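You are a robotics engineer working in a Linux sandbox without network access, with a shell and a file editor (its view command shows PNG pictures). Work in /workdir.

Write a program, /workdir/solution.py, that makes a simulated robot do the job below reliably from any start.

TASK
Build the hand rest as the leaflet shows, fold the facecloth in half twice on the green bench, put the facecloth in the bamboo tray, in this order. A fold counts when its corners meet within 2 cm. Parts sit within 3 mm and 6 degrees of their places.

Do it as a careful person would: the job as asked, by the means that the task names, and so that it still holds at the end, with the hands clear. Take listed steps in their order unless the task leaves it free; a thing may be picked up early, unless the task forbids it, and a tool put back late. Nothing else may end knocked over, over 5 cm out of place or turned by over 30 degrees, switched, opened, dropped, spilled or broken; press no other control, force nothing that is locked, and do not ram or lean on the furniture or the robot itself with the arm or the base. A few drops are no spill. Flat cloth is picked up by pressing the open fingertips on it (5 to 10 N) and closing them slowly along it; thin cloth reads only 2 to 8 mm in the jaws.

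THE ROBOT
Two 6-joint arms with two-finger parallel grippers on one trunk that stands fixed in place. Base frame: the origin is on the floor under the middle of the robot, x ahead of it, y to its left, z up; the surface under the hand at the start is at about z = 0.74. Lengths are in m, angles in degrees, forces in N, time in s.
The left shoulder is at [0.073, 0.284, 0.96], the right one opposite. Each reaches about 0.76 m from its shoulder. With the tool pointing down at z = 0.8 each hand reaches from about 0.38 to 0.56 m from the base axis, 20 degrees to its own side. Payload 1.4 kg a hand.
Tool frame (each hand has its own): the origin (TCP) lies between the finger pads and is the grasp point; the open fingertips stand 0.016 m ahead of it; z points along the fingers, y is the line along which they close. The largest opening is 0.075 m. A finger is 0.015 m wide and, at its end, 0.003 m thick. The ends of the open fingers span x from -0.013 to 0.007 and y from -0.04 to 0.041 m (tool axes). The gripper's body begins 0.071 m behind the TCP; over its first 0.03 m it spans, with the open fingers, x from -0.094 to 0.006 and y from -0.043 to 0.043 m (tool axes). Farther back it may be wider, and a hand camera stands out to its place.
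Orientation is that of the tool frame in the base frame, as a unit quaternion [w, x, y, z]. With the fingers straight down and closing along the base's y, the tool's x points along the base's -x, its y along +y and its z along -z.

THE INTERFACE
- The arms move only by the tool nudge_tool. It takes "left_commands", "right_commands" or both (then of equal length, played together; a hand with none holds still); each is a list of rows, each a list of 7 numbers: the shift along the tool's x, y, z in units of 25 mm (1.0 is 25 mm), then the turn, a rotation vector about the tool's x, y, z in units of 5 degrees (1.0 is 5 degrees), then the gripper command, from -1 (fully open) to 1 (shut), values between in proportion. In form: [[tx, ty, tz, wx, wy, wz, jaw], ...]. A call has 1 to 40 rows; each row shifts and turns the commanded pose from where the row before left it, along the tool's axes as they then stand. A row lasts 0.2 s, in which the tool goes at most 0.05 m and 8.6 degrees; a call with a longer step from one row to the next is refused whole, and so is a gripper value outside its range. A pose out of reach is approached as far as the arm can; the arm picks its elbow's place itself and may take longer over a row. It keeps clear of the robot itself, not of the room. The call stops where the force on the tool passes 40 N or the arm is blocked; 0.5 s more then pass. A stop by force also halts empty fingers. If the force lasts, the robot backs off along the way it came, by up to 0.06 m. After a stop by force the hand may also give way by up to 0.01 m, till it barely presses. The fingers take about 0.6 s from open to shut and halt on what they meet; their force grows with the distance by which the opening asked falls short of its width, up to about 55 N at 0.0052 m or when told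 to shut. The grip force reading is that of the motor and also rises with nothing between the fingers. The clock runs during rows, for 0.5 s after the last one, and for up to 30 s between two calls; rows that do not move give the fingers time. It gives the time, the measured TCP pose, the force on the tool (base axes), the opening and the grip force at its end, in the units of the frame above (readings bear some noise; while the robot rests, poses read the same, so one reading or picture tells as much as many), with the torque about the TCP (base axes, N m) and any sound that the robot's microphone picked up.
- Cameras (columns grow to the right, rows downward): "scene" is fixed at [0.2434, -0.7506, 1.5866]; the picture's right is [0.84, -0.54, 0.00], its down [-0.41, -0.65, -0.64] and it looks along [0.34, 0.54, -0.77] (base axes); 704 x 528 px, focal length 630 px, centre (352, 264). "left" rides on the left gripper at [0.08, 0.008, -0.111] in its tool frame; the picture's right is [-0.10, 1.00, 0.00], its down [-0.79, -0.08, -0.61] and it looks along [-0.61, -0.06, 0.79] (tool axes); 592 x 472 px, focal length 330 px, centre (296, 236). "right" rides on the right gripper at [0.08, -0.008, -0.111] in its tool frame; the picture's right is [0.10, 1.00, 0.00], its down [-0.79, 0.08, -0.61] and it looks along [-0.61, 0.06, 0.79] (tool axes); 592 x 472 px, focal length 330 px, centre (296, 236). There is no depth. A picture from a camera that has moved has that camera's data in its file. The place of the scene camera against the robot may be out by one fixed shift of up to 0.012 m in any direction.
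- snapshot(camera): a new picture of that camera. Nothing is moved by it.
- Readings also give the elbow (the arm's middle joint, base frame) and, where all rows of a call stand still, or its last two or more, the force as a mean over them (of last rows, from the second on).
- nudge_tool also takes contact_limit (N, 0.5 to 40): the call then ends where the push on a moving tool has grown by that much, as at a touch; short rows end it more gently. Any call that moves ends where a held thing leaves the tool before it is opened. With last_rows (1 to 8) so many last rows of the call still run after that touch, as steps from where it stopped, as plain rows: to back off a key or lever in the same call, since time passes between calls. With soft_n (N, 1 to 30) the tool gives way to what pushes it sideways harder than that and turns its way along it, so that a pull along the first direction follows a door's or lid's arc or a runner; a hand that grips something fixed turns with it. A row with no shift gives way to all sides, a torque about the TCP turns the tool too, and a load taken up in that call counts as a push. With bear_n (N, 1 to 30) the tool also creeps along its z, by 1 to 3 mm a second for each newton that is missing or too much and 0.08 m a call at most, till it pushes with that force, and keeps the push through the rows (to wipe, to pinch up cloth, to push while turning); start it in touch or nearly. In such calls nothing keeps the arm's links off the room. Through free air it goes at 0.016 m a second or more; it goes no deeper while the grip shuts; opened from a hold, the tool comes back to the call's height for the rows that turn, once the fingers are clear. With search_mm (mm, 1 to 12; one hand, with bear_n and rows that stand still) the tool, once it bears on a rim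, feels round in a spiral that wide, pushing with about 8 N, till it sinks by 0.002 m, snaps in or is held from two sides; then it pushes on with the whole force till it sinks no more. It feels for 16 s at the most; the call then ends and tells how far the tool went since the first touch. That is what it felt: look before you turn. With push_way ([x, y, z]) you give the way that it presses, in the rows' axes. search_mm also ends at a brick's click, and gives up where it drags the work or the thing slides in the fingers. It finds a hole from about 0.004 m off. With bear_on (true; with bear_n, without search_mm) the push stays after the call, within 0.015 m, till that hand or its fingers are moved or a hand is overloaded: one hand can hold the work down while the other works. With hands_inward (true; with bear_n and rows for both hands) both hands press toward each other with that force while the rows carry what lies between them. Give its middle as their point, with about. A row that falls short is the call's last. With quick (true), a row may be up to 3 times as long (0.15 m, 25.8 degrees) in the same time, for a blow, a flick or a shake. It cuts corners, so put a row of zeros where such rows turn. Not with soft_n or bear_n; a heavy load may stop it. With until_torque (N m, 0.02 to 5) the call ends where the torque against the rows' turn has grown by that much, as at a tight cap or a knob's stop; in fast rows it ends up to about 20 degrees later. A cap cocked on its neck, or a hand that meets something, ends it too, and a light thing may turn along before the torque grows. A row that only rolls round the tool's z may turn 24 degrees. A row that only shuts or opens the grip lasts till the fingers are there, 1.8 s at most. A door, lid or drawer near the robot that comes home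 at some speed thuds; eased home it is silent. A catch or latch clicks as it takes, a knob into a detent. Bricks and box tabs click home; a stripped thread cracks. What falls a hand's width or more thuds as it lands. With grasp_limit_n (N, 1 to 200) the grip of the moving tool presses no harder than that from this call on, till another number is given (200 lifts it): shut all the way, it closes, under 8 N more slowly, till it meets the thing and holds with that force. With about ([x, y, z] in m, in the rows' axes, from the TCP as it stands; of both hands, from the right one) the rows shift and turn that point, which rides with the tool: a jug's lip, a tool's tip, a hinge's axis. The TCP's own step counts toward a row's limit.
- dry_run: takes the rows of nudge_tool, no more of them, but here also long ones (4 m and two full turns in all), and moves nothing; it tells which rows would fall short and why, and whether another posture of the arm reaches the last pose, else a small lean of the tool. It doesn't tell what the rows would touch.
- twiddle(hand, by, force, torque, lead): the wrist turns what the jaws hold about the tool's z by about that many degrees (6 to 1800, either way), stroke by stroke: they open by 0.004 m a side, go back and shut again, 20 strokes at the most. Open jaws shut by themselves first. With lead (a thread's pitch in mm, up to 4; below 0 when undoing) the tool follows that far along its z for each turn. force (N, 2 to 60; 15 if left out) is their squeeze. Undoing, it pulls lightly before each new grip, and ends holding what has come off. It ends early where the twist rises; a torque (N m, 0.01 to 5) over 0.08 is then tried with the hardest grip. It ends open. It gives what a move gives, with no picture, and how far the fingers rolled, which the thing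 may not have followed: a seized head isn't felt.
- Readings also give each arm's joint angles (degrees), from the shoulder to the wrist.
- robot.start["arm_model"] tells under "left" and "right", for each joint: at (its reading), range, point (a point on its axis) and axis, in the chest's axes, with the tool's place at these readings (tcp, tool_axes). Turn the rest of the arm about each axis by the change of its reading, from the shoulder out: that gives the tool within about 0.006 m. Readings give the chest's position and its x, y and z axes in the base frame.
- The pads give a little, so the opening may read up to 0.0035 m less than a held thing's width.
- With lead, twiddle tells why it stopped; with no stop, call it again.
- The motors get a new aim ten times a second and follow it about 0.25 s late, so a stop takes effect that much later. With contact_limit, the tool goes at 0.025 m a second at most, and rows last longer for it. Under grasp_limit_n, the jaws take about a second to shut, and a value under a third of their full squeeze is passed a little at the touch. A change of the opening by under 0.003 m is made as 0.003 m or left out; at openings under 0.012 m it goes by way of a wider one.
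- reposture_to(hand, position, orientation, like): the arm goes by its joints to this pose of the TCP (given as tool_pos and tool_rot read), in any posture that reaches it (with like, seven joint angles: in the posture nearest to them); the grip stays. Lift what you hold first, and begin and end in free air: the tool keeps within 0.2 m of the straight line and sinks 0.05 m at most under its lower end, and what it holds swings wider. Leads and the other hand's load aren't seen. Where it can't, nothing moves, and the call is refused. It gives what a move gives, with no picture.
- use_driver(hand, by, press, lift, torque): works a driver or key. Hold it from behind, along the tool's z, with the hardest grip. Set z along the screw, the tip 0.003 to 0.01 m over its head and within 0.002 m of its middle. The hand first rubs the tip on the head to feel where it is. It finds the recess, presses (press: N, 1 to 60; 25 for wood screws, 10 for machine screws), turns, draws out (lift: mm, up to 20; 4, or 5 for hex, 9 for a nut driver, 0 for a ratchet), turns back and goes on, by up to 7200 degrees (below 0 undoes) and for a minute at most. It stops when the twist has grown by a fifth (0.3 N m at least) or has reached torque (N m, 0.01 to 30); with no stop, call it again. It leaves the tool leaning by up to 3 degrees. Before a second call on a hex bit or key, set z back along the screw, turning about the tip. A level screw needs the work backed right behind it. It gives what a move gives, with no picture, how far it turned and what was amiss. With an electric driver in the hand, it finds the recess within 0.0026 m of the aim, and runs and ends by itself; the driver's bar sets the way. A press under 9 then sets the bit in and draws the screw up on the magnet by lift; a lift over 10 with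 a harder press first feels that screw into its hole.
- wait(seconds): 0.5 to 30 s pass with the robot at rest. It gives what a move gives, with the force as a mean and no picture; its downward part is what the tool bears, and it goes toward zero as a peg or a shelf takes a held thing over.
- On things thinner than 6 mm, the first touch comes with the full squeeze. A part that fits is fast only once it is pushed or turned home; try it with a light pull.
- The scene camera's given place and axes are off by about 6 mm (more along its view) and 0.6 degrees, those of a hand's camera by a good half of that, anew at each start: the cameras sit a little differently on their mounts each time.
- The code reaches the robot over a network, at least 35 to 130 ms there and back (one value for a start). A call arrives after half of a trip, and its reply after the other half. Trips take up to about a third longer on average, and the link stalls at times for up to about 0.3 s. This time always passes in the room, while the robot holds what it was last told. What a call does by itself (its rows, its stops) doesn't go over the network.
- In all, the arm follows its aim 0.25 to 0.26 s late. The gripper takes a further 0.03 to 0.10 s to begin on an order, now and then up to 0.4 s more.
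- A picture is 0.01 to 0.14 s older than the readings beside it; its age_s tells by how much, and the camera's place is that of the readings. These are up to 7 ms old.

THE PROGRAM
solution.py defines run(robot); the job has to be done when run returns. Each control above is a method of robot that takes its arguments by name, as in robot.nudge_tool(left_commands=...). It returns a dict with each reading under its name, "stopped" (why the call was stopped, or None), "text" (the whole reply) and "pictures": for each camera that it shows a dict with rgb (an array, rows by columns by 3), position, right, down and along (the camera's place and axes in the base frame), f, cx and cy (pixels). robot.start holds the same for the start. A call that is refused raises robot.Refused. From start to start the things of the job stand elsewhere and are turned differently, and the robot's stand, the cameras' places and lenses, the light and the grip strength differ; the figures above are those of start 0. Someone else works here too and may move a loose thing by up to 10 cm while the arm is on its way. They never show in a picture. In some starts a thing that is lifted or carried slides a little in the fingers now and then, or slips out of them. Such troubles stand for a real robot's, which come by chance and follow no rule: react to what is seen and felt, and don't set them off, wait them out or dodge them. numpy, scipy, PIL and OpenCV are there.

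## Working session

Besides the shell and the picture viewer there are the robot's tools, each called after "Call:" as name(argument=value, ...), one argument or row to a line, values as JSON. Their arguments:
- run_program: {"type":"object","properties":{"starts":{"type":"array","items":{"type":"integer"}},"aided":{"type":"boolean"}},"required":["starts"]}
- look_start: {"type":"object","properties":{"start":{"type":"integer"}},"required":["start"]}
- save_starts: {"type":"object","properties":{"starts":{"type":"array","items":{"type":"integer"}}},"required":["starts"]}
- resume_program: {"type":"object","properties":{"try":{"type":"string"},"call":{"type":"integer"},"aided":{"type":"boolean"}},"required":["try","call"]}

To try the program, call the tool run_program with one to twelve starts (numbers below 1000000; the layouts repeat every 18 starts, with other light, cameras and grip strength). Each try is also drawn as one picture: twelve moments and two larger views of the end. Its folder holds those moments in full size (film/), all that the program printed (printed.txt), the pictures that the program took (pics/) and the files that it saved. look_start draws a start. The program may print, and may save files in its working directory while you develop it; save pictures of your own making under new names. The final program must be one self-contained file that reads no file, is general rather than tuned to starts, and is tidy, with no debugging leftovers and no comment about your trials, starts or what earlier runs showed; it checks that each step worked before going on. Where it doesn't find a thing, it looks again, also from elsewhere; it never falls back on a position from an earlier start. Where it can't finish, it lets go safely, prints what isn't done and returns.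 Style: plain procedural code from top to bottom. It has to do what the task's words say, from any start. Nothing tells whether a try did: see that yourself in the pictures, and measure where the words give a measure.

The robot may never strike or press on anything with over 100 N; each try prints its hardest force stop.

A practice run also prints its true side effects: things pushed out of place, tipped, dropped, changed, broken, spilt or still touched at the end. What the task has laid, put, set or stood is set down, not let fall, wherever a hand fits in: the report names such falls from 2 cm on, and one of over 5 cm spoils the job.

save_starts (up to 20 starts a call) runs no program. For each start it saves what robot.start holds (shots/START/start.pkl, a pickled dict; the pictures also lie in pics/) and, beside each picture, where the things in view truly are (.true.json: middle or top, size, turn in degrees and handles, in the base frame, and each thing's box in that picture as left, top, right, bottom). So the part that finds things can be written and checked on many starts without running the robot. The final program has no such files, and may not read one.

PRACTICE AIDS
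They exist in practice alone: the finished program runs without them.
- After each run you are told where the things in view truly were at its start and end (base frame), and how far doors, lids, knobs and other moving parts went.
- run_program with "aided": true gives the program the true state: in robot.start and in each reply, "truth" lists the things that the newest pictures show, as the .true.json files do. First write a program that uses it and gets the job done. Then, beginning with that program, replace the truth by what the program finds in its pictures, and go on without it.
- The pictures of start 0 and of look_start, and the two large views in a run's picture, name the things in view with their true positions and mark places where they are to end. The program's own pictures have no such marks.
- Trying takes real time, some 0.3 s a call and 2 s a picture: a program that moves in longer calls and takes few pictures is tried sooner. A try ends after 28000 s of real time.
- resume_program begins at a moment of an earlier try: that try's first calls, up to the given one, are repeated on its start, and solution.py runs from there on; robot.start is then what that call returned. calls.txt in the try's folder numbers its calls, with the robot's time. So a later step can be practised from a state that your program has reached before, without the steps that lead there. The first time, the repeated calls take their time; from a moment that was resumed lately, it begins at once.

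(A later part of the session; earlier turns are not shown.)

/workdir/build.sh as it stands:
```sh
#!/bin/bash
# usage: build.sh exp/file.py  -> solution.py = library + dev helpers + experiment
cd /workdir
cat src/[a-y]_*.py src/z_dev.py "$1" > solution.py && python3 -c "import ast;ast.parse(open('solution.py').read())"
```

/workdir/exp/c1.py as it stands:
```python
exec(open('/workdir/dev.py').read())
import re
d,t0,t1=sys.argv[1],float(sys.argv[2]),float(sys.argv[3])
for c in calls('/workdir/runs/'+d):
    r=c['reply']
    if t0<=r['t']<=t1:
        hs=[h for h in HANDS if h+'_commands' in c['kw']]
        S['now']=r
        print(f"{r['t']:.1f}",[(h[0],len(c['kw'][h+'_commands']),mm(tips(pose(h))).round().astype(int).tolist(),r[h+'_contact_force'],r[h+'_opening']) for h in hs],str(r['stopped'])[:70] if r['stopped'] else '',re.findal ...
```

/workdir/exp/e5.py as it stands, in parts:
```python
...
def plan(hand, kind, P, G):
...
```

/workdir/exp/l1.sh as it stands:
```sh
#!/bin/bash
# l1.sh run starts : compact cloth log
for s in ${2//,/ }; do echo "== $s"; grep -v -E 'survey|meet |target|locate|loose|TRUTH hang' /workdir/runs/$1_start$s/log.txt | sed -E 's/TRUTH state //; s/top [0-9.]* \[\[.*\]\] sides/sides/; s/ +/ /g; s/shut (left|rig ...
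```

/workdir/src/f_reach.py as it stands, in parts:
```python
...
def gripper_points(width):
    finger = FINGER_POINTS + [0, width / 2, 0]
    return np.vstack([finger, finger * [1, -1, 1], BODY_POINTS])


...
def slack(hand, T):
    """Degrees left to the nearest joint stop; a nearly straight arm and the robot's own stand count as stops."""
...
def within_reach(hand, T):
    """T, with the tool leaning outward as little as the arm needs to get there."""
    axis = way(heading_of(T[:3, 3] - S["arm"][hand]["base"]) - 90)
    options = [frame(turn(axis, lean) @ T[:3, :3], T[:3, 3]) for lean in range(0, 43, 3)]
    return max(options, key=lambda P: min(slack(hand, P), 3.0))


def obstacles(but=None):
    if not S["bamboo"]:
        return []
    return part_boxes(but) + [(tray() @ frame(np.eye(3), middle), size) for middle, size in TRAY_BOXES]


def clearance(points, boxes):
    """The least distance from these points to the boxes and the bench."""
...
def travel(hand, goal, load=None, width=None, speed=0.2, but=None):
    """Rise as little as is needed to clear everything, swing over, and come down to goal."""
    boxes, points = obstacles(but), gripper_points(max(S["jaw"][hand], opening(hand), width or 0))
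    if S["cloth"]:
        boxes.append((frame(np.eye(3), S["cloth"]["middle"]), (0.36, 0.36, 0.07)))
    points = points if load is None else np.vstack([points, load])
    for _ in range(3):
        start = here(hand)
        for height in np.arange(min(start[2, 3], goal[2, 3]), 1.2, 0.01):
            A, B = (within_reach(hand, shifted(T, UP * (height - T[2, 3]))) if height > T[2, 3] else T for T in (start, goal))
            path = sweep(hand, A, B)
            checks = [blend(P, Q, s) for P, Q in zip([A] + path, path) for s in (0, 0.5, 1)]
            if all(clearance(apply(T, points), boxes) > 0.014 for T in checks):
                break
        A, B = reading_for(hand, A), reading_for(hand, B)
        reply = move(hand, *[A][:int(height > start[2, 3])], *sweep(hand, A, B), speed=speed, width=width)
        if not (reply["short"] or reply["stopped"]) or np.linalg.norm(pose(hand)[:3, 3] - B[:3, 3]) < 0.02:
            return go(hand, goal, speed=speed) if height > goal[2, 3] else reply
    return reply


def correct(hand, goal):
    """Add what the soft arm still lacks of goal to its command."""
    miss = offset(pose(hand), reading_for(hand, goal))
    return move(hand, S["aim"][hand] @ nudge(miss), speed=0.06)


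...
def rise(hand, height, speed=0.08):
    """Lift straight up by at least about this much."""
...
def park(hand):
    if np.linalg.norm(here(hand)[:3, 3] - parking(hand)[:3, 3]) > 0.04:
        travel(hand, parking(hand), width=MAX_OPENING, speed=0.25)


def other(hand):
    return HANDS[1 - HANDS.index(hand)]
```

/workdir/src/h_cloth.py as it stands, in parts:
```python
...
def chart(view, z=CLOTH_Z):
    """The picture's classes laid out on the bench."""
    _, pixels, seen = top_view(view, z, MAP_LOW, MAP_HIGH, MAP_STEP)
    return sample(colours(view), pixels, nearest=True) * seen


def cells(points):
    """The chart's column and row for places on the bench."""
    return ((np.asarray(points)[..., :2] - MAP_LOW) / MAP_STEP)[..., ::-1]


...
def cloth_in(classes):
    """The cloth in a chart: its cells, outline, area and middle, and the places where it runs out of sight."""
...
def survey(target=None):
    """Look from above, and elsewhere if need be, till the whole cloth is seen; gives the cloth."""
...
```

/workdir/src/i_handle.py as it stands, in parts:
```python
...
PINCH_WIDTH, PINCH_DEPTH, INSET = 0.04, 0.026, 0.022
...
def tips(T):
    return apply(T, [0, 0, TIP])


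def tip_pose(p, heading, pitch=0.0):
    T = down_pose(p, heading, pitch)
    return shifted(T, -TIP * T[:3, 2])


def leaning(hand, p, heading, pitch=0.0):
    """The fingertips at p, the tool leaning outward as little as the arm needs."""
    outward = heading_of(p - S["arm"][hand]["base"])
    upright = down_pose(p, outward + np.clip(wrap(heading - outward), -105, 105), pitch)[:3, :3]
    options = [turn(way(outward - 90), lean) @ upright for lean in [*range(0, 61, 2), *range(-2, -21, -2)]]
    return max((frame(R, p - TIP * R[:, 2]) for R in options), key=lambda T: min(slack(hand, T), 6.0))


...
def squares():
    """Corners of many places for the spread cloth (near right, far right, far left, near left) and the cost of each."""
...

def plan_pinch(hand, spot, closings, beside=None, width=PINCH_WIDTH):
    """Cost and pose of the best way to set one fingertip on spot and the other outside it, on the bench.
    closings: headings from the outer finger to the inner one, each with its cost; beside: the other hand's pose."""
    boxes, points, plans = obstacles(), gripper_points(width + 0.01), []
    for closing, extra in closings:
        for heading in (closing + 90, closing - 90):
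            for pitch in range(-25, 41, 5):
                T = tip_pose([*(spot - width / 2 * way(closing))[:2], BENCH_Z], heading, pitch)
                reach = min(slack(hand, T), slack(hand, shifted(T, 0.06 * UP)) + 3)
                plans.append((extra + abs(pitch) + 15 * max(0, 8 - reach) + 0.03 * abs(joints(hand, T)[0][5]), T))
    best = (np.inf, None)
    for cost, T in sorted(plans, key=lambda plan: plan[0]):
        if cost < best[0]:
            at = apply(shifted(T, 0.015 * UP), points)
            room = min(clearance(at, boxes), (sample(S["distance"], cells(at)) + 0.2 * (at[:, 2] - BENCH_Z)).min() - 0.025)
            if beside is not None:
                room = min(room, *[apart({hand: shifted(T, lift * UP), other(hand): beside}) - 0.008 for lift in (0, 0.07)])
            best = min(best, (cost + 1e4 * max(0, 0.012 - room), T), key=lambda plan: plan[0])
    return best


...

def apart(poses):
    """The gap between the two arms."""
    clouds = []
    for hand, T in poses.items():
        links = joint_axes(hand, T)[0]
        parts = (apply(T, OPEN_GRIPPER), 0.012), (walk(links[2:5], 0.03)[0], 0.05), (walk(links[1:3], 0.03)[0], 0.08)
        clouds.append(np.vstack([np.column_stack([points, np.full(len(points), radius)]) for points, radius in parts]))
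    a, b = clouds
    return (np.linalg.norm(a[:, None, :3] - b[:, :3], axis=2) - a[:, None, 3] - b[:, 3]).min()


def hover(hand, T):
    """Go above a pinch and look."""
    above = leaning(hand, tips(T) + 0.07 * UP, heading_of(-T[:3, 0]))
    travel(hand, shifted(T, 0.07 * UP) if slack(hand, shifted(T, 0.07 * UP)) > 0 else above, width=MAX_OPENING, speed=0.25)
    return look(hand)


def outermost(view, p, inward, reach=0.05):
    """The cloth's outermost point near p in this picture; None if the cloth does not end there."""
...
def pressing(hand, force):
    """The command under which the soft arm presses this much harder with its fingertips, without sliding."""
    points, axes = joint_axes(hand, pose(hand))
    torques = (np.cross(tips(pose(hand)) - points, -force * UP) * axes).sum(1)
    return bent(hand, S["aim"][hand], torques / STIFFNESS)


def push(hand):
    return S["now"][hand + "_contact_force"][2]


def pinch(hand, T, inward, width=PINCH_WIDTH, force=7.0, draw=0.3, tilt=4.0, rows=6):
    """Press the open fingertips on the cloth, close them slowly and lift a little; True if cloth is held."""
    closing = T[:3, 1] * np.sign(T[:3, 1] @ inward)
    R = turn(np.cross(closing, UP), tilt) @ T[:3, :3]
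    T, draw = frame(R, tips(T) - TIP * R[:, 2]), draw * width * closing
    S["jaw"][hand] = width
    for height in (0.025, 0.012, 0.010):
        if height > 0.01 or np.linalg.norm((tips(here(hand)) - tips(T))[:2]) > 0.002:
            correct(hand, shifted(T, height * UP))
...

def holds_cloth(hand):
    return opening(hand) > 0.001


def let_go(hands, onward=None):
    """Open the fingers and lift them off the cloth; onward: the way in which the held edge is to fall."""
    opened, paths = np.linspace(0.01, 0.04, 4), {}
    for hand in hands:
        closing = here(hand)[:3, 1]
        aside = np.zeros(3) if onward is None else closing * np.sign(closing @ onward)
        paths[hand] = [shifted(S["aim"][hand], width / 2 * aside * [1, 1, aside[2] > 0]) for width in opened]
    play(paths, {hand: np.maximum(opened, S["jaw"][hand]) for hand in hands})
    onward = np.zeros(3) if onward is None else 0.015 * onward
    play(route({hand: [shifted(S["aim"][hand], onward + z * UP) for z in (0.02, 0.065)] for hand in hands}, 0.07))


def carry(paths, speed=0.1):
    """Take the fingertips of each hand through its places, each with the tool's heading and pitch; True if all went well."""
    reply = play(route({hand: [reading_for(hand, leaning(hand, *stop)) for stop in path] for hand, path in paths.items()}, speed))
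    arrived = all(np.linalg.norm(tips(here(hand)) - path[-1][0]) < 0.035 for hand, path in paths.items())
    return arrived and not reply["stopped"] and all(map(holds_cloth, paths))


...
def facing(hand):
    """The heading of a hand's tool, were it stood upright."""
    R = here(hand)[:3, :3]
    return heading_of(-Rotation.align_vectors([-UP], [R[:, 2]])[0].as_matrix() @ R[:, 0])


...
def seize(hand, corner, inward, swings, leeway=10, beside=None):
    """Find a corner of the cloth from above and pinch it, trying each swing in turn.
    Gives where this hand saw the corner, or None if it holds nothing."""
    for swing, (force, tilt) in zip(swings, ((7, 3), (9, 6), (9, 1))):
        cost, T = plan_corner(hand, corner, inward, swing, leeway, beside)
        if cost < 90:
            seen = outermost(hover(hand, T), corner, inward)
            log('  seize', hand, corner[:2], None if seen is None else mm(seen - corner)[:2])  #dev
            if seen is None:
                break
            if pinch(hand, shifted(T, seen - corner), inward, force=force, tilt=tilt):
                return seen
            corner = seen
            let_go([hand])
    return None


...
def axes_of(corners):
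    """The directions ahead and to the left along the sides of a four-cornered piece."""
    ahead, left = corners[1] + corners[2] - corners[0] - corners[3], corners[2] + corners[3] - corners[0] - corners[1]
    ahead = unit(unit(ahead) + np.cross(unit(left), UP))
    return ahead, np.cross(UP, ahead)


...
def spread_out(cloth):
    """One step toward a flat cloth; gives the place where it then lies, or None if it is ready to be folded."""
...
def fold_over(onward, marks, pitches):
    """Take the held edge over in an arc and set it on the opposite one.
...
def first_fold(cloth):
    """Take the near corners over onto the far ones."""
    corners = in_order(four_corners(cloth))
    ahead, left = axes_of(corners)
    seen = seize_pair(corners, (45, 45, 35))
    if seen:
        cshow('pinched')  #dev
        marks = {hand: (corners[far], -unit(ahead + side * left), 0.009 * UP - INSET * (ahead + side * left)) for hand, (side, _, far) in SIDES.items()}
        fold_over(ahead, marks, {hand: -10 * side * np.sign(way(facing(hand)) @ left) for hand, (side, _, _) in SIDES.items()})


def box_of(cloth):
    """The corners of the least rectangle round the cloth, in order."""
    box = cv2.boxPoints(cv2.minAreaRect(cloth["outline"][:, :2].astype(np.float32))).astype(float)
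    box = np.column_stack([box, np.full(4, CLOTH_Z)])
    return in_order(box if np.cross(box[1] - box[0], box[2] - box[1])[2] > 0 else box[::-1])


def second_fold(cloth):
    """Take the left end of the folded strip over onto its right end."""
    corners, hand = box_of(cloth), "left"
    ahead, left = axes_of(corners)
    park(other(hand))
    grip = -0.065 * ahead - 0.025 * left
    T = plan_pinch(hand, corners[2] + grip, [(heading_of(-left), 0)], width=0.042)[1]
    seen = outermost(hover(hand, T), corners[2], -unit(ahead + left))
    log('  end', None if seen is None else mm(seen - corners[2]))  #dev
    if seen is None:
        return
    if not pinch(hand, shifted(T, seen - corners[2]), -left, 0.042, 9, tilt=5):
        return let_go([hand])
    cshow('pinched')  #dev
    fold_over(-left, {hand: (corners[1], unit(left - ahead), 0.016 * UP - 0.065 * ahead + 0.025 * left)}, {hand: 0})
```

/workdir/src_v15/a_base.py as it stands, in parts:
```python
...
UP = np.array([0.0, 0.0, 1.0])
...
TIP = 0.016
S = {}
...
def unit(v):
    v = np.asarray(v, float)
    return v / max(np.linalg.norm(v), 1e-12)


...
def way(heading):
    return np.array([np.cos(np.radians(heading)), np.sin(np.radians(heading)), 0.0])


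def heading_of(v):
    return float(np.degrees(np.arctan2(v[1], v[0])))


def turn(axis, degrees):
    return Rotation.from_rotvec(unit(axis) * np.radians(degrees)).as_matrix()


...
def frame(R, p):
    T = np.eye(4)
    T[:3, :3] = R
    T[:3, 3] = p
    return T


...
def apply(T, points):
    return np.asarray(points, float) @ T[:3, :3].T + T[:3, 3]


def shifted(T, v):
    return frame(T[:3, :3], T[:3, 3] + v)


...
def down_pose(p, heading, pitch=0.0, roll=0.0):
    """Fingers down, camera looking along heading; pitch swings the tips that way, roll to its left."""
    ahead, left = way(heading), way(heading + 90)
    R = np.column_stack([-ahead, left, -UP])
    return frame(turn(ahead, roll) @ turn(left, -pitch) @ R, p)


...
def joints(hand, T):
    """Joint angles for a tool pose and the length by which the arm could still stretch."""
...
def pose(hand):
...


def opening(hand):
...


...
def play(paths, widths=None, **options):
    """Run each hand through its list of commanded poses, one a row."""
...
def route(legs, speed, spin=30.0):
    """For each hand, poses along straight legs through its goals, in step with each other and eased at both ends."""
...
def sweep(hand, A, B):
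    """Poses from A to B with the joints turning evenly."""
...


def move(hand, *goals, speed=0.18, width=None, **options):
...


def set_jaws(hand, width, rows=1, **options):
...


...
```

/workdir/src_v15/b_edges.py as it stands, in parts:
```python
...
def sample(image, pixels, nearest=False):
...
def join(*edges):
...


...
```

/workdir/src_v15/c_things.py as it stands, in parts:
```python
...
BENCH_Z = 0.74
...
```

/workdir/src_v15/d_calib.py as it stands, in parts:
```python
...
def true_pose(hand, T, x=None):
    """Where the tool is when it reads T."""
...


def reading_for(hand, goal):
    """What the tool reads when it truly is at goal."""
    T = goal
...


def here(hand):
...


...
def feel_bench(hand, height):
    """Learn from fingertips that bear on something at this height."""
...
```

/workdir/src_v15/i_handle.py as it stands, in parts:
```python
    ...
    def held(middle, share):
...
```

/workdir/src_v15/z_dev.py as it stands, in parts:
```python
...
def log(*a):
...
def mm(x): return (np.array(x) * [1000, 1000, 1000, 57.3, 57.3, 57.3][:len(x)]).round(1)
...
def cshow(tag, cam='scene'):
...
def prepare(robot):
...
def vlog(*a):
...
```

```bash
cd /workdir; W=420 exp/l1.sh 018 3,4,6,10,1 | sed -E 's/ pair [0-9]+ [0-9]+ yaw -?[0-9]+( pair [0-9]+ [0-9]+ yaw -?[0-9]+)/\1/; s/turn [a-z]+ [-0-9]+ [-0-9]+//g; s/shut //g; s/shape \[[^]]*\] \[[^]]*\] area (1|2[0-7])/area \1/'; rm -f pics/a.png; N=170 python3 exp/v9.py 018 3,4,6,10,1 survey 10
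```

```text
== 3

open 0.45 sides [130, 238, 218, 137] area 200 pair 385 351 yaw 13 pull left [0.35 0.09] -> [0.26 0.01] l [-5 -7.5] 0.0072
open 0.6 sides [180, 243, 197, 225] area 230 pair 133 21 yaw 7 pull left [0.28 0.18] -> [0.31 0.28] l [-10 -10] 0.0026
open 0.69 sides [223, 263, 199, 211] area 249 pair 22 15 yaw -9 pull left [0.31 0.29] -> [0.31 0.35] l [0 0] 0.0067
open 0.76 sides [261, 255, 217, 223] area 259 pair 2 15 yaw -16 l [-2.5 5 ] 0.0067 r [ 2.5 15 ] 0.0058   cut short: ["the arm can't take that pose from this posture; short by 0.009 m and 0.0 degrees"]
open 0.88 sides [267, 295, 297, 219] area 278 pair 2 0 yaw -22 l [-2.5 2.5] 0.0029 r [ 2.5 22.5] 0.0062   cut short: ["the arm can't take that pose from this posture; short by 0.006 m and 0.0 degrees"]
open 1.0 sides [299, 298, 288, 292] shape [297 296 284 297] [297 290] area 297 pair 2 2 yaw -26 l [-2.5 0 ] 0.0079 r [ 5 10] 0.0024  pinched
open 0.99 sides [282, 277, 295, 281] mark left [-12.5 5 ] 0.0024 mark right [-7.5 0 ] 0.0024 miss [([0.1, 0.6, -0.7], 0.0024), ([-1.0, -0.0, 2.8], 0.0024)]  over
open 0.53 sides [287, 30, 296, 25] cut short: ["the arm can't take that pose from this posture; short by 0.006 m and 0.0 degrees"]  folded
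open 0.53 sides [290, 7, 294, 6] area 212 end [-5.3 -3 0 ] 0.0074  pinched
open 0.51 sides [284, 7, 291, 9] mark left [ 7.8 15.4] 0.0034 miss [([-1.8, 2.6, -1.2], 0.0034)]  over
open 0.27 sides [28, 7, 30, 13]  folded
open 0.28 sides [11, 7, 23, 20] area 155 

== 4

open 0.48 sides [128, 226, 194, 162] area 206 pair 363 41 yaw -4 pull left [0.38 0.30] -> [0.31 0.41] l [-2.5 -7.5] 0.0087
open 0.75 sides [193, 273, 293, 224] area 255 pair 22 31 yaw 6 pull left [0.29 0.20] -> [0.23 0.12] l [ 5 -5] 0.0048
open 0.85 sides [256, 289, 296, 227] area 272 pair 13 6 yaw 5 l [10 12.5] 0.0067 r [-5 32.5] 0.0022   cut short: ["the arm can't take that pose from this posture; short by 0.01 m and 0.0 degrees"]
open 0.88 sides [282, 261, 297, 222] area 276 pair 2 0 yaw -23 l [5 0] 0.007 r [-10 10] 0.007   cut short: ["the arm can't take that pose from this posture; short by 0.009 m and 0.0 degrees"]
open 1.0 sides [297, 295, 292, 297] shape [298 290 290 289] [295 288] area 296 pair 2 0 yaw -12 l [0 2.5] 0.0067 r [-5 12.5] 0.0025  pinched
open 0.98 sides [279, 275, 298, 278] mark left [-5 2.5] 0.0025 mark right [-10 0] 0.0025 cut short: ['joint 4 at its end (1 is at the shoulder'] miss [([-11.3, 3.3, -15.4], 0.0025), ([-1.6, -3.7, 4.2], 0.0025)]  over
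open 0.52 sides [289, 31, 297, 42]  folded
open 0.52 sides [289, 9, 297, 28] area 211 end [-8.2 2.1 0 ] 0.0034  pinched
open 0.51 sides [289, 9, 297, 29] mark left [-0.8 10.8] 0.0031 miss [([1.9, 0.2, 0.6], 0.0031)]  over
open 0.35 sides [16, 9, 189, 179] cut short: ['joint 4 at its end (1 is at the shoulder']  folded
open 0.35 sides [14, 9, 190, 180] area 172 

== 6

open 0.48 sides [126, 231, 201, 153] area 204 pair 78 74 yaw -65 pull left [0.35 0.24] -> [0.27 0.17] l [-7.5 2.5] 0.0076
open 0.61 sides [112, 265, 221, 180] area 229 pair 11 17 yaw -38 l [-7.5 5 ] 0.0079 r [2.5 5 ] 0.0072   cut short: ["the arm can't take that pose from this posture; short by 0.009 m and 0.0 degrees"]
open 0.9 sides [255, 295, 291, 186] area 278 pair 2 1 yaw -2 l [-7.5 2.5] 0.0076 r [0 5] 0.0025   cut short: ["the arm can't take that pose from this posture; short by 0.008 m and 0.0 degrees"]
open 1.0 sides [295, 291, 284, 293] area 270 pair 6 348 yaw -22 pull left [0.45 0.04] -> [ 0.50 -0.02] l None
open 1.0 sides [295, 291, 284, 293] shape [290 289 284 281] [290 282] area 293 pair 2 0 yaw -21 l [-10 5] 0.0068 r [0 7.5] 0.0083  pinched
open 0.98 sides [289, 292, 269, 283] mark left [-7.5 0 ] 0.0025 mark right [-5 0] 0.0029 miss [([0.5, 0.5, -0.1], 0.0025), ([-1.3, 0.2, -2.3], 0.0029)]  over
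open 0.52 sides [16, 289, 41, 285] cut short: ["the arm can't take that pose from this posture; short by 0.006 m and 0.0 degrees"]  folded
open 0.51 sides [13, 288, 22, 282] cut short: stopped in row 2 (left hand): the force on the tool passed its limit at 40 N (the readings area 207 end [-17.7 12.5 0 ] 0.0083  pinched
open 0.51 sides [12, 296, 23, 293] mark left [-7.7 15.7] 0.0025 miss [([-0.1, 0.2, 0.4], 0.0025)]  over
open 0.36 sides [10, 192, 184, 32] cut short: ["the arm can't take that pose from this posture; short by 0.009 m and 0.0 degrees"]  folded
open 0.36 sides [10, 193, 191, 20] cut short: ['joint 4 at its end (1 is at the shoulder'] cut short: ['joint 4 at its end (1 is at the shoulder'] area 174 

== 10

open 0.48 sides [130, 233, 202, 152] area 203 pair 119 521 yaw -9 pull left [0.45 0.21] -> [0.30 0.12] l [-2.5 -5 ] 0.0042
open 0.65 sides [187, 261, 192, 227] area 239 pair 27 20 yaw -16 pull left [0.38 0.31] -> [0.37 0.38] l [-2.5 2.5] 0.0051
open 0.76 sides [221, 273, 212, 227] area 258 pair 7 20 yaw -16 l [ 0 -2.5] 0.0064 r [-2.5 7.5] 0.007   cut short: ["the arm can't take that pose from this posture; short by 0.011 m and 0.0 degrees"]
open 0.86 sides [274, 238, 296, 222] area 274 pair 2 1 yaw -6 l [2.5 0 ] 0.0035 r [-5 15] 0.0029   cut short: ["the arm can't take that pose from this posture; short by 0.003 m and 0.0 degrees"]
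open 1.0 sides [297, 293, 290, 289] shape [301 294 288 293] [297 292] area 296 pair 2 1 yaw -8 l [0 0] 0.0074 r [-5 12.5] 0.0026  pinched
open 0.97 sides [285, 271, 294, 271] mark left [-10 2.5] 0.0026 mark right [-15 2.5] 0.0026 miss [([-1.5, 0.9, -1.5], 0.0026), ([0.0, 0.5, 0.7], 0.0026)]  over
open 0.52 sides [297, 33, 295, 25] cut short: ["the arm can't take that pose from this posture; short by 0.006 m and 0.0 degrees"]  folded
open 0.52 sides [294, 8, 294, 8] area 211 end [-5.9 0.6 0 ] 0.0048  pinched
open 0.5 sides [291, 8, 292, 7] mark left [-3 13.2] 0.0048 miss [([-1.7, 1.5, -1.9], 0.0048)]  over
open 0.26 sides [36, 8, 42, 14] cut short: ["the arm can't take that pose from this posture; short by 0.012 m and 0.0 degrees"]  folded
open 0.27 sides [11, 7, 23, 19] area 156 

== 1

open 0.43 sides [99, 217, 175, 137] area 192 pair 6 50 yaw -54 l [-2.5 2.5] 0.0072 r [17.5 20 ] cut short: ['the arm is stretched; short by 0.007 m and 0.0 degrees'] cut short: ['the arm is stretched; short by 0.012 m and 0.0 degrees']
open 0.44 sides [100, 223, 171, 136] area 194 pair 280 470 yaw 10 pull left [0.41 0.21] -> [0.32 0.10] l [-5 2.5] 0.0025
open 0.59 sides [132, 250, 183, 193] area 223 pair 43 21 yaw 9 pull left [0.32 0.28] -> [0.29 0.41] l [ -2.5 -10 ] 0.0048
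open 0.71 sides [150, 255, 213, 217] area 249 pair 17 21 yaw 1 l [-2.5 7.5] 0.0068 r [12.5 12.5] 0.0061   cut short: ["the arm can't take that pose from this posture; short by 0.013 m and 0.0 degrees"]
open 0.71 sides [193, 277, 262, 148] area 249 pair 2 20 yaw -13 l [-5 2.5] 0.0046 r [ 7.5 12.5] 0.0025   cut short: ["the arm can't take that pose from this posture; short by 0.004 m and 0.0 degrees"]
open 1.0 sides [298, 296, 287, 289] shape [295 298 283 298] [296 291] area 295 pair 1 10 yaw -13 l [0 0] 0.0083 r [ 5 10] 0.0029  pinched
open 0.99 sides [286, 276, 291, 277] mark left [-10 2.5] 0.0023 mark right [-10 -2.5] 0.0027 miss [([-0.5, -0.2, 0.5], 0.0023), ([-1.6, -1.5, 0.8], 0.0027)]  over
open 0.53 sides [292, 32, 292, 21] cut short: ["the arm can't take that pose from this posture; short by 0.004 m and 0.0 degrees"]  folded
open 0.53 sides [293, 11, 293, 8] area 211 end [-4.7 0.6 0 ] 0.0049  pinched
open 0.51 sides [287, 10, 290, 8] mark left [-10.6 15.8] 0.0036 miss [([-2.3, 2.6, -1.8], 0.0036)]  over
open 0.27 sides [31, 10, 32, 13]  folded
open 0.28 sides [20, 10, 23, 19] area 154 
```

View /workdir/pics/a.png

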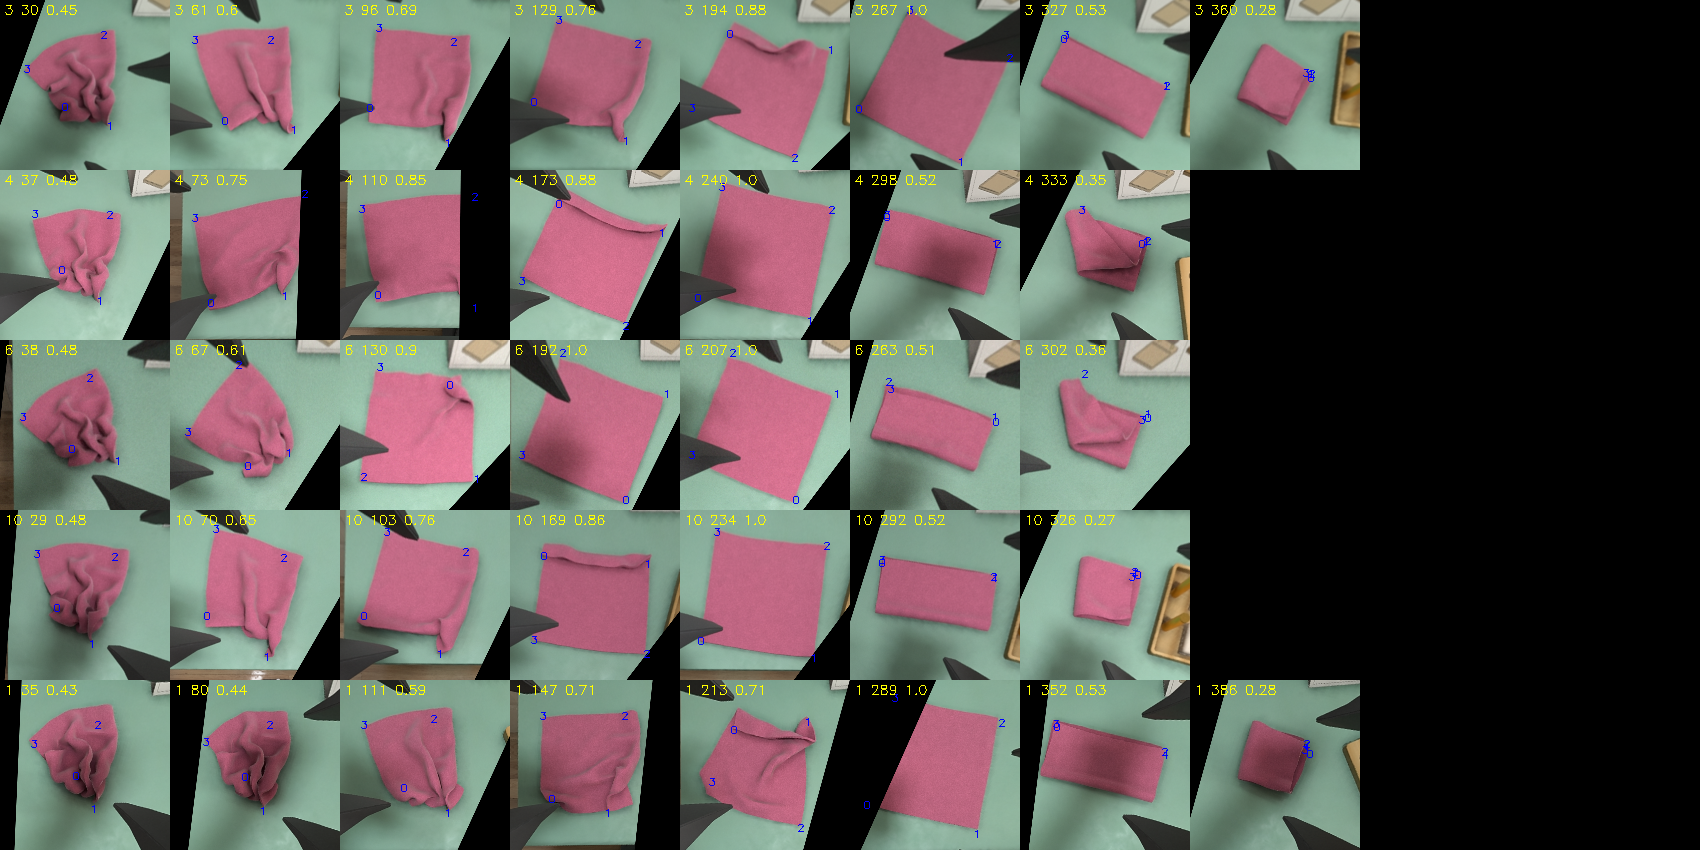

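```bash
cd /workdir; cat > exp/f1.py <<'E'
# corner offsets in the cloth's own axes at each TRUTH line from the first 'pinched' on: f1.py run starts
import re,sys,ast,numpy as np
for s in sys.argv[2].split(','):
    L=[(m.group(1),np.array(ast.literal_eval(m.group(2)),float)) for m in re.finditer(r'TRUTH (\w+) open \S+ top \S+ (\[\[.*?\]\])',open(f'/workdir/runs/{sys.argv[1]}_start{s}/log.txt').read())]
    k=[i for i,l in enumerate(L) if l[0]=='pinched']
    if not k: print(s,'no fold'); continue
    C=L[k[0]-1][1]; a=np.array([np.cos(-0.3),np.sin(-0.3),0]); l=np.cross([0,0,1],a)
    o=[int(np.argmax(C@(u*a+v*l))) for u,v in ((-1,-1),(1,-1),(1,1),(-1,1))]
    a=C[o[1]]+C[o[2]]-C[o[0]]-C[o[3]]; a[2]=0; a/=np.linalg.norm(a); R=np.array([a,np.cross([0,0,1],a),[0,0,1]])
    out=[]
    for tag,C in L[k[0]:]:
        C=C[o]@R.T; f=lambda v:'(%d,%d,%d)'%tuple(v)
        if tag=='pinched' and np.linalg.norm(C[0]-C[1])>200: continue
        out.append(tag+(' R'+f(C[0]-C[1])+' L'+f(C[3]-C[2]) if np.linalg.norm(C[2]-C[1])>230 else ' '+f(C[0]-C[1])+f(C[3]-C[1])+f(C[2]-C[1])))
    print(s,'|'.join(out))
E
python3 exp/f1.py 018 3,4,6,10,1; python3 exp/c1.py 018_start6 240 262 | cut -c1-200; grep -B1 -A1 'at 40 N' runs/017_start6/log.txt | cut -c1-160
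```

```text
3 over R(-20,9,21) L(-24,0,5)|folded R(-1,2,6) L(-4,-1,4)|pinched R(-1,2,6) L(-4,-3,7)|over (-1,2,6)(-13,7,31)(-9,16,23)|folded (-1,2,6)(-9,-3,10)(-5,15,16)
4 over R(-23,5,20) L(-25,-3,33)|folded R(-2,5,6) L(-15,-2,23)|pinched R(-2,5,6) L(-14,-3,25)|over (-2,5,6)(-13,14,13)(42,184,0)|folded (-2,5,6)(-11,14,12)(43,184,0)
6 over R(-14,-4,6) L(-35,-8,18)|folded R(-10,-7,3) L(-15,-13,9)|pinched R(-9,-6,4) L(-18,-10,10)|over (-7,-5,3)(-21,16,23)(36,188,-5)|folded (-7,-5,3)(-20,8,12)(37,188,-5)
10 over R(-24,-2,21) L(-24,0,7)|folded R(-3,-2,7) L(-6,-2,3)|pinched R(-2,-2,7) L(-1,-4,5)|over (-2,-3,7)(-9,5,41)(-18,14,35)|folded (-2,-2,6)(-8,-11,10)(-13,5,17)
1 over R(-26,0,18) L(-20,1,0)|folded R(-8,-4,6) L(-6,-4,3)|pinched R(-7,-2,6) L(-4,-6,3)|over (-7,-2,6)(-21,-3,33)(-19,6,25)|folded (-7,-2,6)(-23,-14,9)(-15,0,17)
241.7 [('l', 16, [514, 260, 827], [-5.0, 0.0, -0.6], 0.0025), ('r', 16, [416, 34, 821], [-1.6, -1.1, -0.5], 0.0029)]  
244.6 [('l', 10, [580, 230, 774], [-2.4, 0.3, 0.5], 0.0025), ('r', 10, [485, 0, 762], [2.3, 2.0, -0.1], 0.0029)]  
246.0 [('l', 4, [587, 228, 764], [-3.8, 0.3, 0.2], 0.0025), ('r', 4, [490, 3, 759], [-2.0, -1.1, 0.8], 0.0029)]  
247.2 [('l', 3, [588, 227, 766], [-4.8, -0.3, 0.2], 0.0025), ('r', 3, [492, 1, 758], [-5.6, -4.7, 2.4], 0.0029)]  
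248.5 [('l', 4, [593, 224, 761], [-6.3, -0.1, 4.1], 0.0295), ('r', 4, [506, -6, 752], [-3.6, -1.4, 0.6], 0.0299)]  ["the arm can't take that pose from this posture; short by 0.006 m and 0.0 degrees"]
249.5 [('l', 8, [589, 223, 761], [-3.5, 1.1, 1.7], 0.0403), ('r', 8, [513, -9, 762], [-2.4, -1.1, 1.8], 0.04)]  ["the arm can't take that pose from this posture; short by 0.011 m and 0.0 degrees"]
254.8 [('r', 23, [227, -473, 955], [0.7, -1.1, 0.1], 0.0749)]  
255.8 [('l', 33, [577, 222, 756], [-6.1, 0.1, 0.2], 0.0673)] stopped in row 2 (left hand): the force on the tool passed its limit a 
```

```bash
cd /workdir; python3 - <<'E'
s=open('src/f_reach.py').read()
s=s.replace('''        A, B = reading_for(hand, A), reading_for(hand, B)
        reply = move(hand, *[A][:int(height > start[2, 3])], *sweep(hand, A, B), speed=speed, width=width)
''','''        A, B = reading_for(hand, A), reading_for(hand, B)
        if height > start[2, 3] and width and start[2, 3] < BENCH_Z + 0.06:
            move(hand, A, speed=speed)
        reply = move(hand, *[A][:int(height > start[2, 3])], *sweep(hand, A, B), speed=speed, width=width)
''')
open('src/f_reach.py','w').write(s)

s=open('src/i_handle.py').read()
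a=s.index('def tip_pose'); b=s.index('def leaning')
s=s[:a]+s[b:]
a=s.index('def plan_pinch'); b=s.index('def apart')
s=s[:a]+'''def room_for(T, width):
    """How far the gripper at T keeps from the bench and all that stands on it."""
    at = apply(T, gripper_points(width))
    return min(clearance(at, obstacles()), (sample(S["distance"], cells(at)) + 0.2 * (at[:, 2] - BENCH_Z)).min() - 0.025)


def plan_pinch(hand, spot, closings, beside=None, width=PINCH_WIDTH, tilt=3.0):
    """Cost and pose of the best way to set one fingertip over spot and the other, lower one outside it on the bench.
    closings: headings from the outer finger to the inner one, each with its cost; beside: the other hand's pose."""
    plans = []
    for closing, extra in closings:
        p = np.array([*spot[:2], BENCH_Z]) + width / 2 * (np.sin(np.radians(tilt)) * UP - np.cos(np.radians(tilt)) * way(closing))
        for heading in (closing + 90, closing - 90):
            for pitch in range(-25, 41, 5):
                R = turn(way(closing - 90), tilt) @ down_pose(p, heading, pitch)[:3, :3]
                T = frame(R, p - TIP * R[:, 2])
                reach = min(slack(hand, T), slack(hand, shifted(T, 0.06 * UP)) + 3)
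                plans.append((extra + abs(pitch) + 15 * max(0, 8 - reach) + 0.03 * abs(joints(hand, T)[0][5]), T))
    best = (np.inf, None)
    for cost, T in sorted(plans, key=lambda plan: plan[0]):
        if cost < best[0]:
            room = room_for(shifted(T, 0.017 * UP), width + 0.01)
            if beside is not None:
                room = min(room, *[apart({hand: shifted(T, lift * UP), other(hand): beside}) - 0.008 for lift in (0, 0.07)])
            best = min(best, (cost + 1e4 * max(0, 0.012 - room), T), key=lambda plan: plan[0])
    return best


def plan_corner(hand, corner, inward, swing, leeway=10, beside=None, tilt=3.0):
    """A pinch at a corner that closes about this many degrees off the way inward."""
    spot = corner + (PINCH_DEPTH + 0.005 * abs(swing) / 45) * inward
    closings = [(heading_of(inward) + swing + d, d * d / 60) for d in range(-leeway, leeway + 1, 10) if abs(swing + d) < 56]
    return plan_pinch(hand, spot, closings, beside, tilt=tilt)


'''+s[b:]
a=s.index('def pinch('); b=s.index('def holds_cloth')
s=s[:a]+'''def pinch(hand, T, inward, width=PINCH_WIDTH, force=7.0, draw=0.3):
    """Press the open fingertips on the cloth, close them slowly and lift a little; True if cloth is held.
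    The hand goes inward by draw times the width meanwhile, and sinks so that the outer finger stays on the bench."""
    closing = T[:3, 1] * np.sign(T[:3, 1] @ inward)
    slide = width * (draw * closing * [1, 1, 0] - closing[2] / 2 * UP)
    S["jaw"][hand] = width
    for height in (0.025, 0.012, 0.010):
        if height > 0.01 or np.linalg.norm((tips(here(hand)) - tips(T))[:2]) > 0.002:
            correct(hand, shifted(T, height * UP))
    if np.linalg.norm(tips(here(hand)) - tips(T)) > 0.03:
        return False
    free = push(hand)
    for step in ((tips(here(hand)) - tips(T))[2] + 0.002, 0.006, 0.006, 0.006, 0.006):
        before = pose(hand)[2, 3]
        move(hand, shifted(S["aim"][hand], -step * UP), speed=0.04)
        vlog('  touch', mm(tips(here(hand)) - tips(T)), S['now'][hand + '_contact_force'])  #dev
        if push(hand) > max(free, 0) + 1.5 and before - pose(hand)[2, 3] < step - 0.003:
            break
    light, touched = S["aim"][hand], pose(hand)
    move(hand, pressing(hand, max(force - push(hand), 2.0)), speed=0.04)
    vlog('  press', mm(tips(here(hand)) - tips(T)), S['now'][hand + '_contact_force'])  #dev
    stages = np.linspace(0, 1, 8)[1:]
    play({hand: [shifted(S["aim"][hand], s * slide) for s in stages]}, {hand: width * (1 - stages)})
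    set_jaws(hand, 0.0)
    log('  shut', hand, mm(tips(here(hand)) - tips(T)), S['now'][hand + '_contact_force'], opening(hand))  #dev
    if opening(hand) < 0.003 and closing[2] < 0.12:
        feel_bench(hand, BENCH_Z + 0.001)
    eased = shifted(light, pose(hand)[:3, 3] - touched[:3, 3])
    move(hand, eased, shifted(eased, 0.01 * UP), speed=0.05)
    return holds_cloth(hand)


'''+s[b:]
a=s.index('def let_go'); b=s.index('def carry')
s=s[:a]+'''def let_go(hands, onward=(0, 0, 0), sweep_by=0.015):
    """Open the fingers and lift them off the cloth; onward: the way in which the held edge is to fall."""
    opened, aims = np.linspace(0.01, 0.04, 4), {hand: true_pose(hand, S["aim"][hand]) for hand in hands}
    aside = {hand: T[:3, 1] * np.sign(T[:3, 1] @ onward) for hand, T in aims.items()}

    def moved(hand, width, more=0.0):
        shift = width / 2 * aside[hand] * [1, 1, aside[hand][2] > 0] + more
        return reading_for(hand, within_reach(hand, shifted(aims[hand], shift)))
    legs = {hand: [moved(hand, width) for width in opened] for hand in hands}
    paths = route({hand: leg[-1:] for hand, leg in legs.items()}, 0.04)
    play(paths, {hand: np.maximum(np.linspace(0.012, 0.04, len(path)), S["jaw"][hand]) for hand, path in paths.items()})
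    play(route({hand: [moved(hand, 0.04, sweep_by * np.array(onward) + z * UP) for z in (0.02, 0.065)] for hand in hands}, 0.07))
    for hand in hands:
        rise(hand, aims[hand][2, 3] + 0.04 - here(hand)[2, 3])


'''.replace('''    opened, aims = np.linspace(0.01, 0.04, 4), {hand''','''    aims = {hand''').replace('''    legs = {hand: [moved(hand, width) for width in opened] for hand in hands}
    paths = route({hand: leg[-1:] for hand, leg in legs.items()}, 0.04)
''','''    paths = route({hand: [moved(hand)] for hand in hands}, 0.04)
''').replace('def moved(hand, width, more=0.0)','def moved(hand, more=0.0)').replace('shift = width / 2 * aside','shift = 0.02 * aside').replace('moved(hand, 0.04, sweep_by','moved(hand, sweep_by')+s[b:]
s=s.replace('''plan_corner(hand, corner, inward, swing, leeway, beside)
        if cost < 90''','''plan_corner(hand, corner, inward, swing, leeway, beside, tilt)
        if cost < 90''').replace('inward, force=force, tilt=tilt):','inward, force=force):')
s=s.replace('0.009 * UP - INSET * (ahead + side * left))','0.009 * UP - INSET * (ahead + side * left) + 0.004 * ahead - 0.004 * left)')
a=s.index('def second_fold')
s=s[:a]+'''def second_fold(cloth):
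    """Take the left end of the folded strip over onto its right end."""
    corners, hand = box_of(cloth), "left"
    ahead, left = axes_of(corners)
    park(other(hand))
    T = plan_pinch(hand, corners[2] - 0.055 * ahead - 0.03 * left, [(heading_of(-left), 0)], width=0.046, tilt=12)[1]
    seen = outermost(hover(hand, T), corners[2], -unit(ahead + left))
    log('  end', None if seen is None else mm(seen - corners[2]))  #dev
    if seen is None:
        return
    if not pinch(hand, shifted(T, seen - corners[2]), -left, 0.046, 8, 0.45):
        return let_go([hand])
    cshow('pinched')  #dev
    fold_over(-left, {hand: (corners[1], unit(left - ahead), 0.016 * UP - 0.049 * ahead + 0.026 * left)}, {hand: 0})


def seize_packet(hand, cloth, sides):
    """Pinch the folded cloth in the middle of the handiest of these sides; gives the way inward from it, or None."""
    corners, plans = box_of(cloth), []
    for k in sides:
        edge_middle, inward = (corners[k] + corners[k - 1]) / 2, np.cross(UP, unit(corners[k] - corners[k - 1]))
        plans.append((*plan_pinch(hand, edge_middle + 0.034 * inward, [(heading_of(inward), 0)], width=0.052, tilt=S.get('tilt', 20)), edge_middle, inward))
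    cost, T, edge_middle, inward = min(plans, key=lambda plan: plan[0])
    near = cloth_in(chart(hover(hand, T), BENCH_Z + 0.008))
    if not near:
        return None
    off = near["outline"] - edge_middle
    aside, depth = off @ np.cross(UP, inward), off @ inward
    front = depth[(np.abs(aside) < 0.02) & (np.abs(depth) < 0.05)]
    log('  packet', hand, round(cost), len(front) and mm([front.min(), aside.min(), aside.max()]))  #dev
    if len(front) and pinch(hand, shifted(T, front.min() * inward), inward, 0.052, 8, 0.45):
        return inward
    return let_go([hand])


def lay_packet(hand, inward, middle, onward, heading):
    """Lift the held packet till it hangs, take it over and lay it out round middle, drawing it the way onward."""
    start, base = tips(here(hand)), S["arm"][hand]["base"]
    top = start + 0.03 * inward
    top = top - max(0, np.linalg.norm((top - base)[:2]) - 0.5) * unit((top - base) * [1, 1, 0]) + 0.165 * UP
    path = [(start + (top - start) * [s, s, s], facing(hand)) for s in (0.25, 0.5, 0.75, 1.0)]
    ok = carry({hand: path}, 0.08)
    log('  lifted', opening(hand)); cshow('hang')  #dev
    ok = carry({hand: [(middle + s * onward + z * UP, heading) for s, z in ((-0.088, 0.16), (-0.082, 0.125), (-0.05, 0.095), (-0.01, 0.06), (0.025, 0.03), (0.047, 0.012))]}, 0.07)
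    log('  laid', opening(hand))  #dev
    let_go([hand], onward, 0.005)
'''
open('src/i_handle.py','w').write(s)
E
cat > exp/e14.py <<'E'

def run(robot):
    prepare(robot)
    c = survey()
    for k in range(9):
        S['squares'] = squares()
        cshow('state')
        where = spread_out(c)
        if where is None: break
        c = survey(where)
    else:
        return
    first_fold(c)
    cshow('folded')
    c = survey(c['middle'] + 0.07 * way(-20))
    log('BOX', mm(np.linalg.norm(box_of(c) - np.roll(box_of(c), 1, 0), axis=1)[:2]), round(c['area'], 4))
    second_fold(c)
    cshow('folded')
    n = int(os.getcwd().split('start')[1])
    for k in range(3):
        c = survey(c['middle'] + 0.07 * way(-110) * (k == 0))
        log('BOX', mm(np.linalg.norm(box_of(c) - np.roll(box_of(c), 1, 0), axis=1)[:2]), round(c['area'], 4))
        if k == 2 or c['area'] > 0.028: break
        park('left')
        inward = seize_packet('right', c, [(n + k) % 2])
        if inward is None: continue
        cshow('pinched')
        lay_packet('right', inward, c['middle'] * [1, 1, 0] + BENCH_Z * UP, -inward, facing('right'))
        cshow('side%d' % ((n + k) % 2))
E
./build.sh exp/e14.py; sed -n '/^def let_go/,/^def carry/p' src/i_handle.py
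```

```text
def let_go(hands, onward=(0, 0, 0), sweep_by=0.015):
    """Open the fingers and lift them off the cloth; onward: the way in which the held edge is to fall."""
    aims = {hand: true_pose(hand, S["aim"][hand]) for hand in hands}
    aside = {hand: T[:3, 1] * np.sign(T[:3, 1] @ onward) for hand, T in aims.items()}

    def moved(hand, more=0.0):
        shift = 0.02 * aside[hand] * [1, 1, aside[hand][2] > 0] + more
        return reading_for(hand, within_reach(hand, shifted(aims[hand], shift)))
    paths = route({hand: [moved(hand)] for hand in hands}, 0.04)
    play(paths, {hand: np.maximum(np.linspace(0.012, 0.04, len(path)), S["jaw"][hand]) for hand, path in paths.items()})
    play(route({hand: [moved(hand, sweep_by * np.array(onward) + z * UP) for z in (0.02, 0.065)] for hand in hands}, 0.07))
    for hand in hands:
        rise(hand, aims[hand][2, 3] + 0.04 - here(hand)[2, 3])


def carry(paths, speed=0.1):
```

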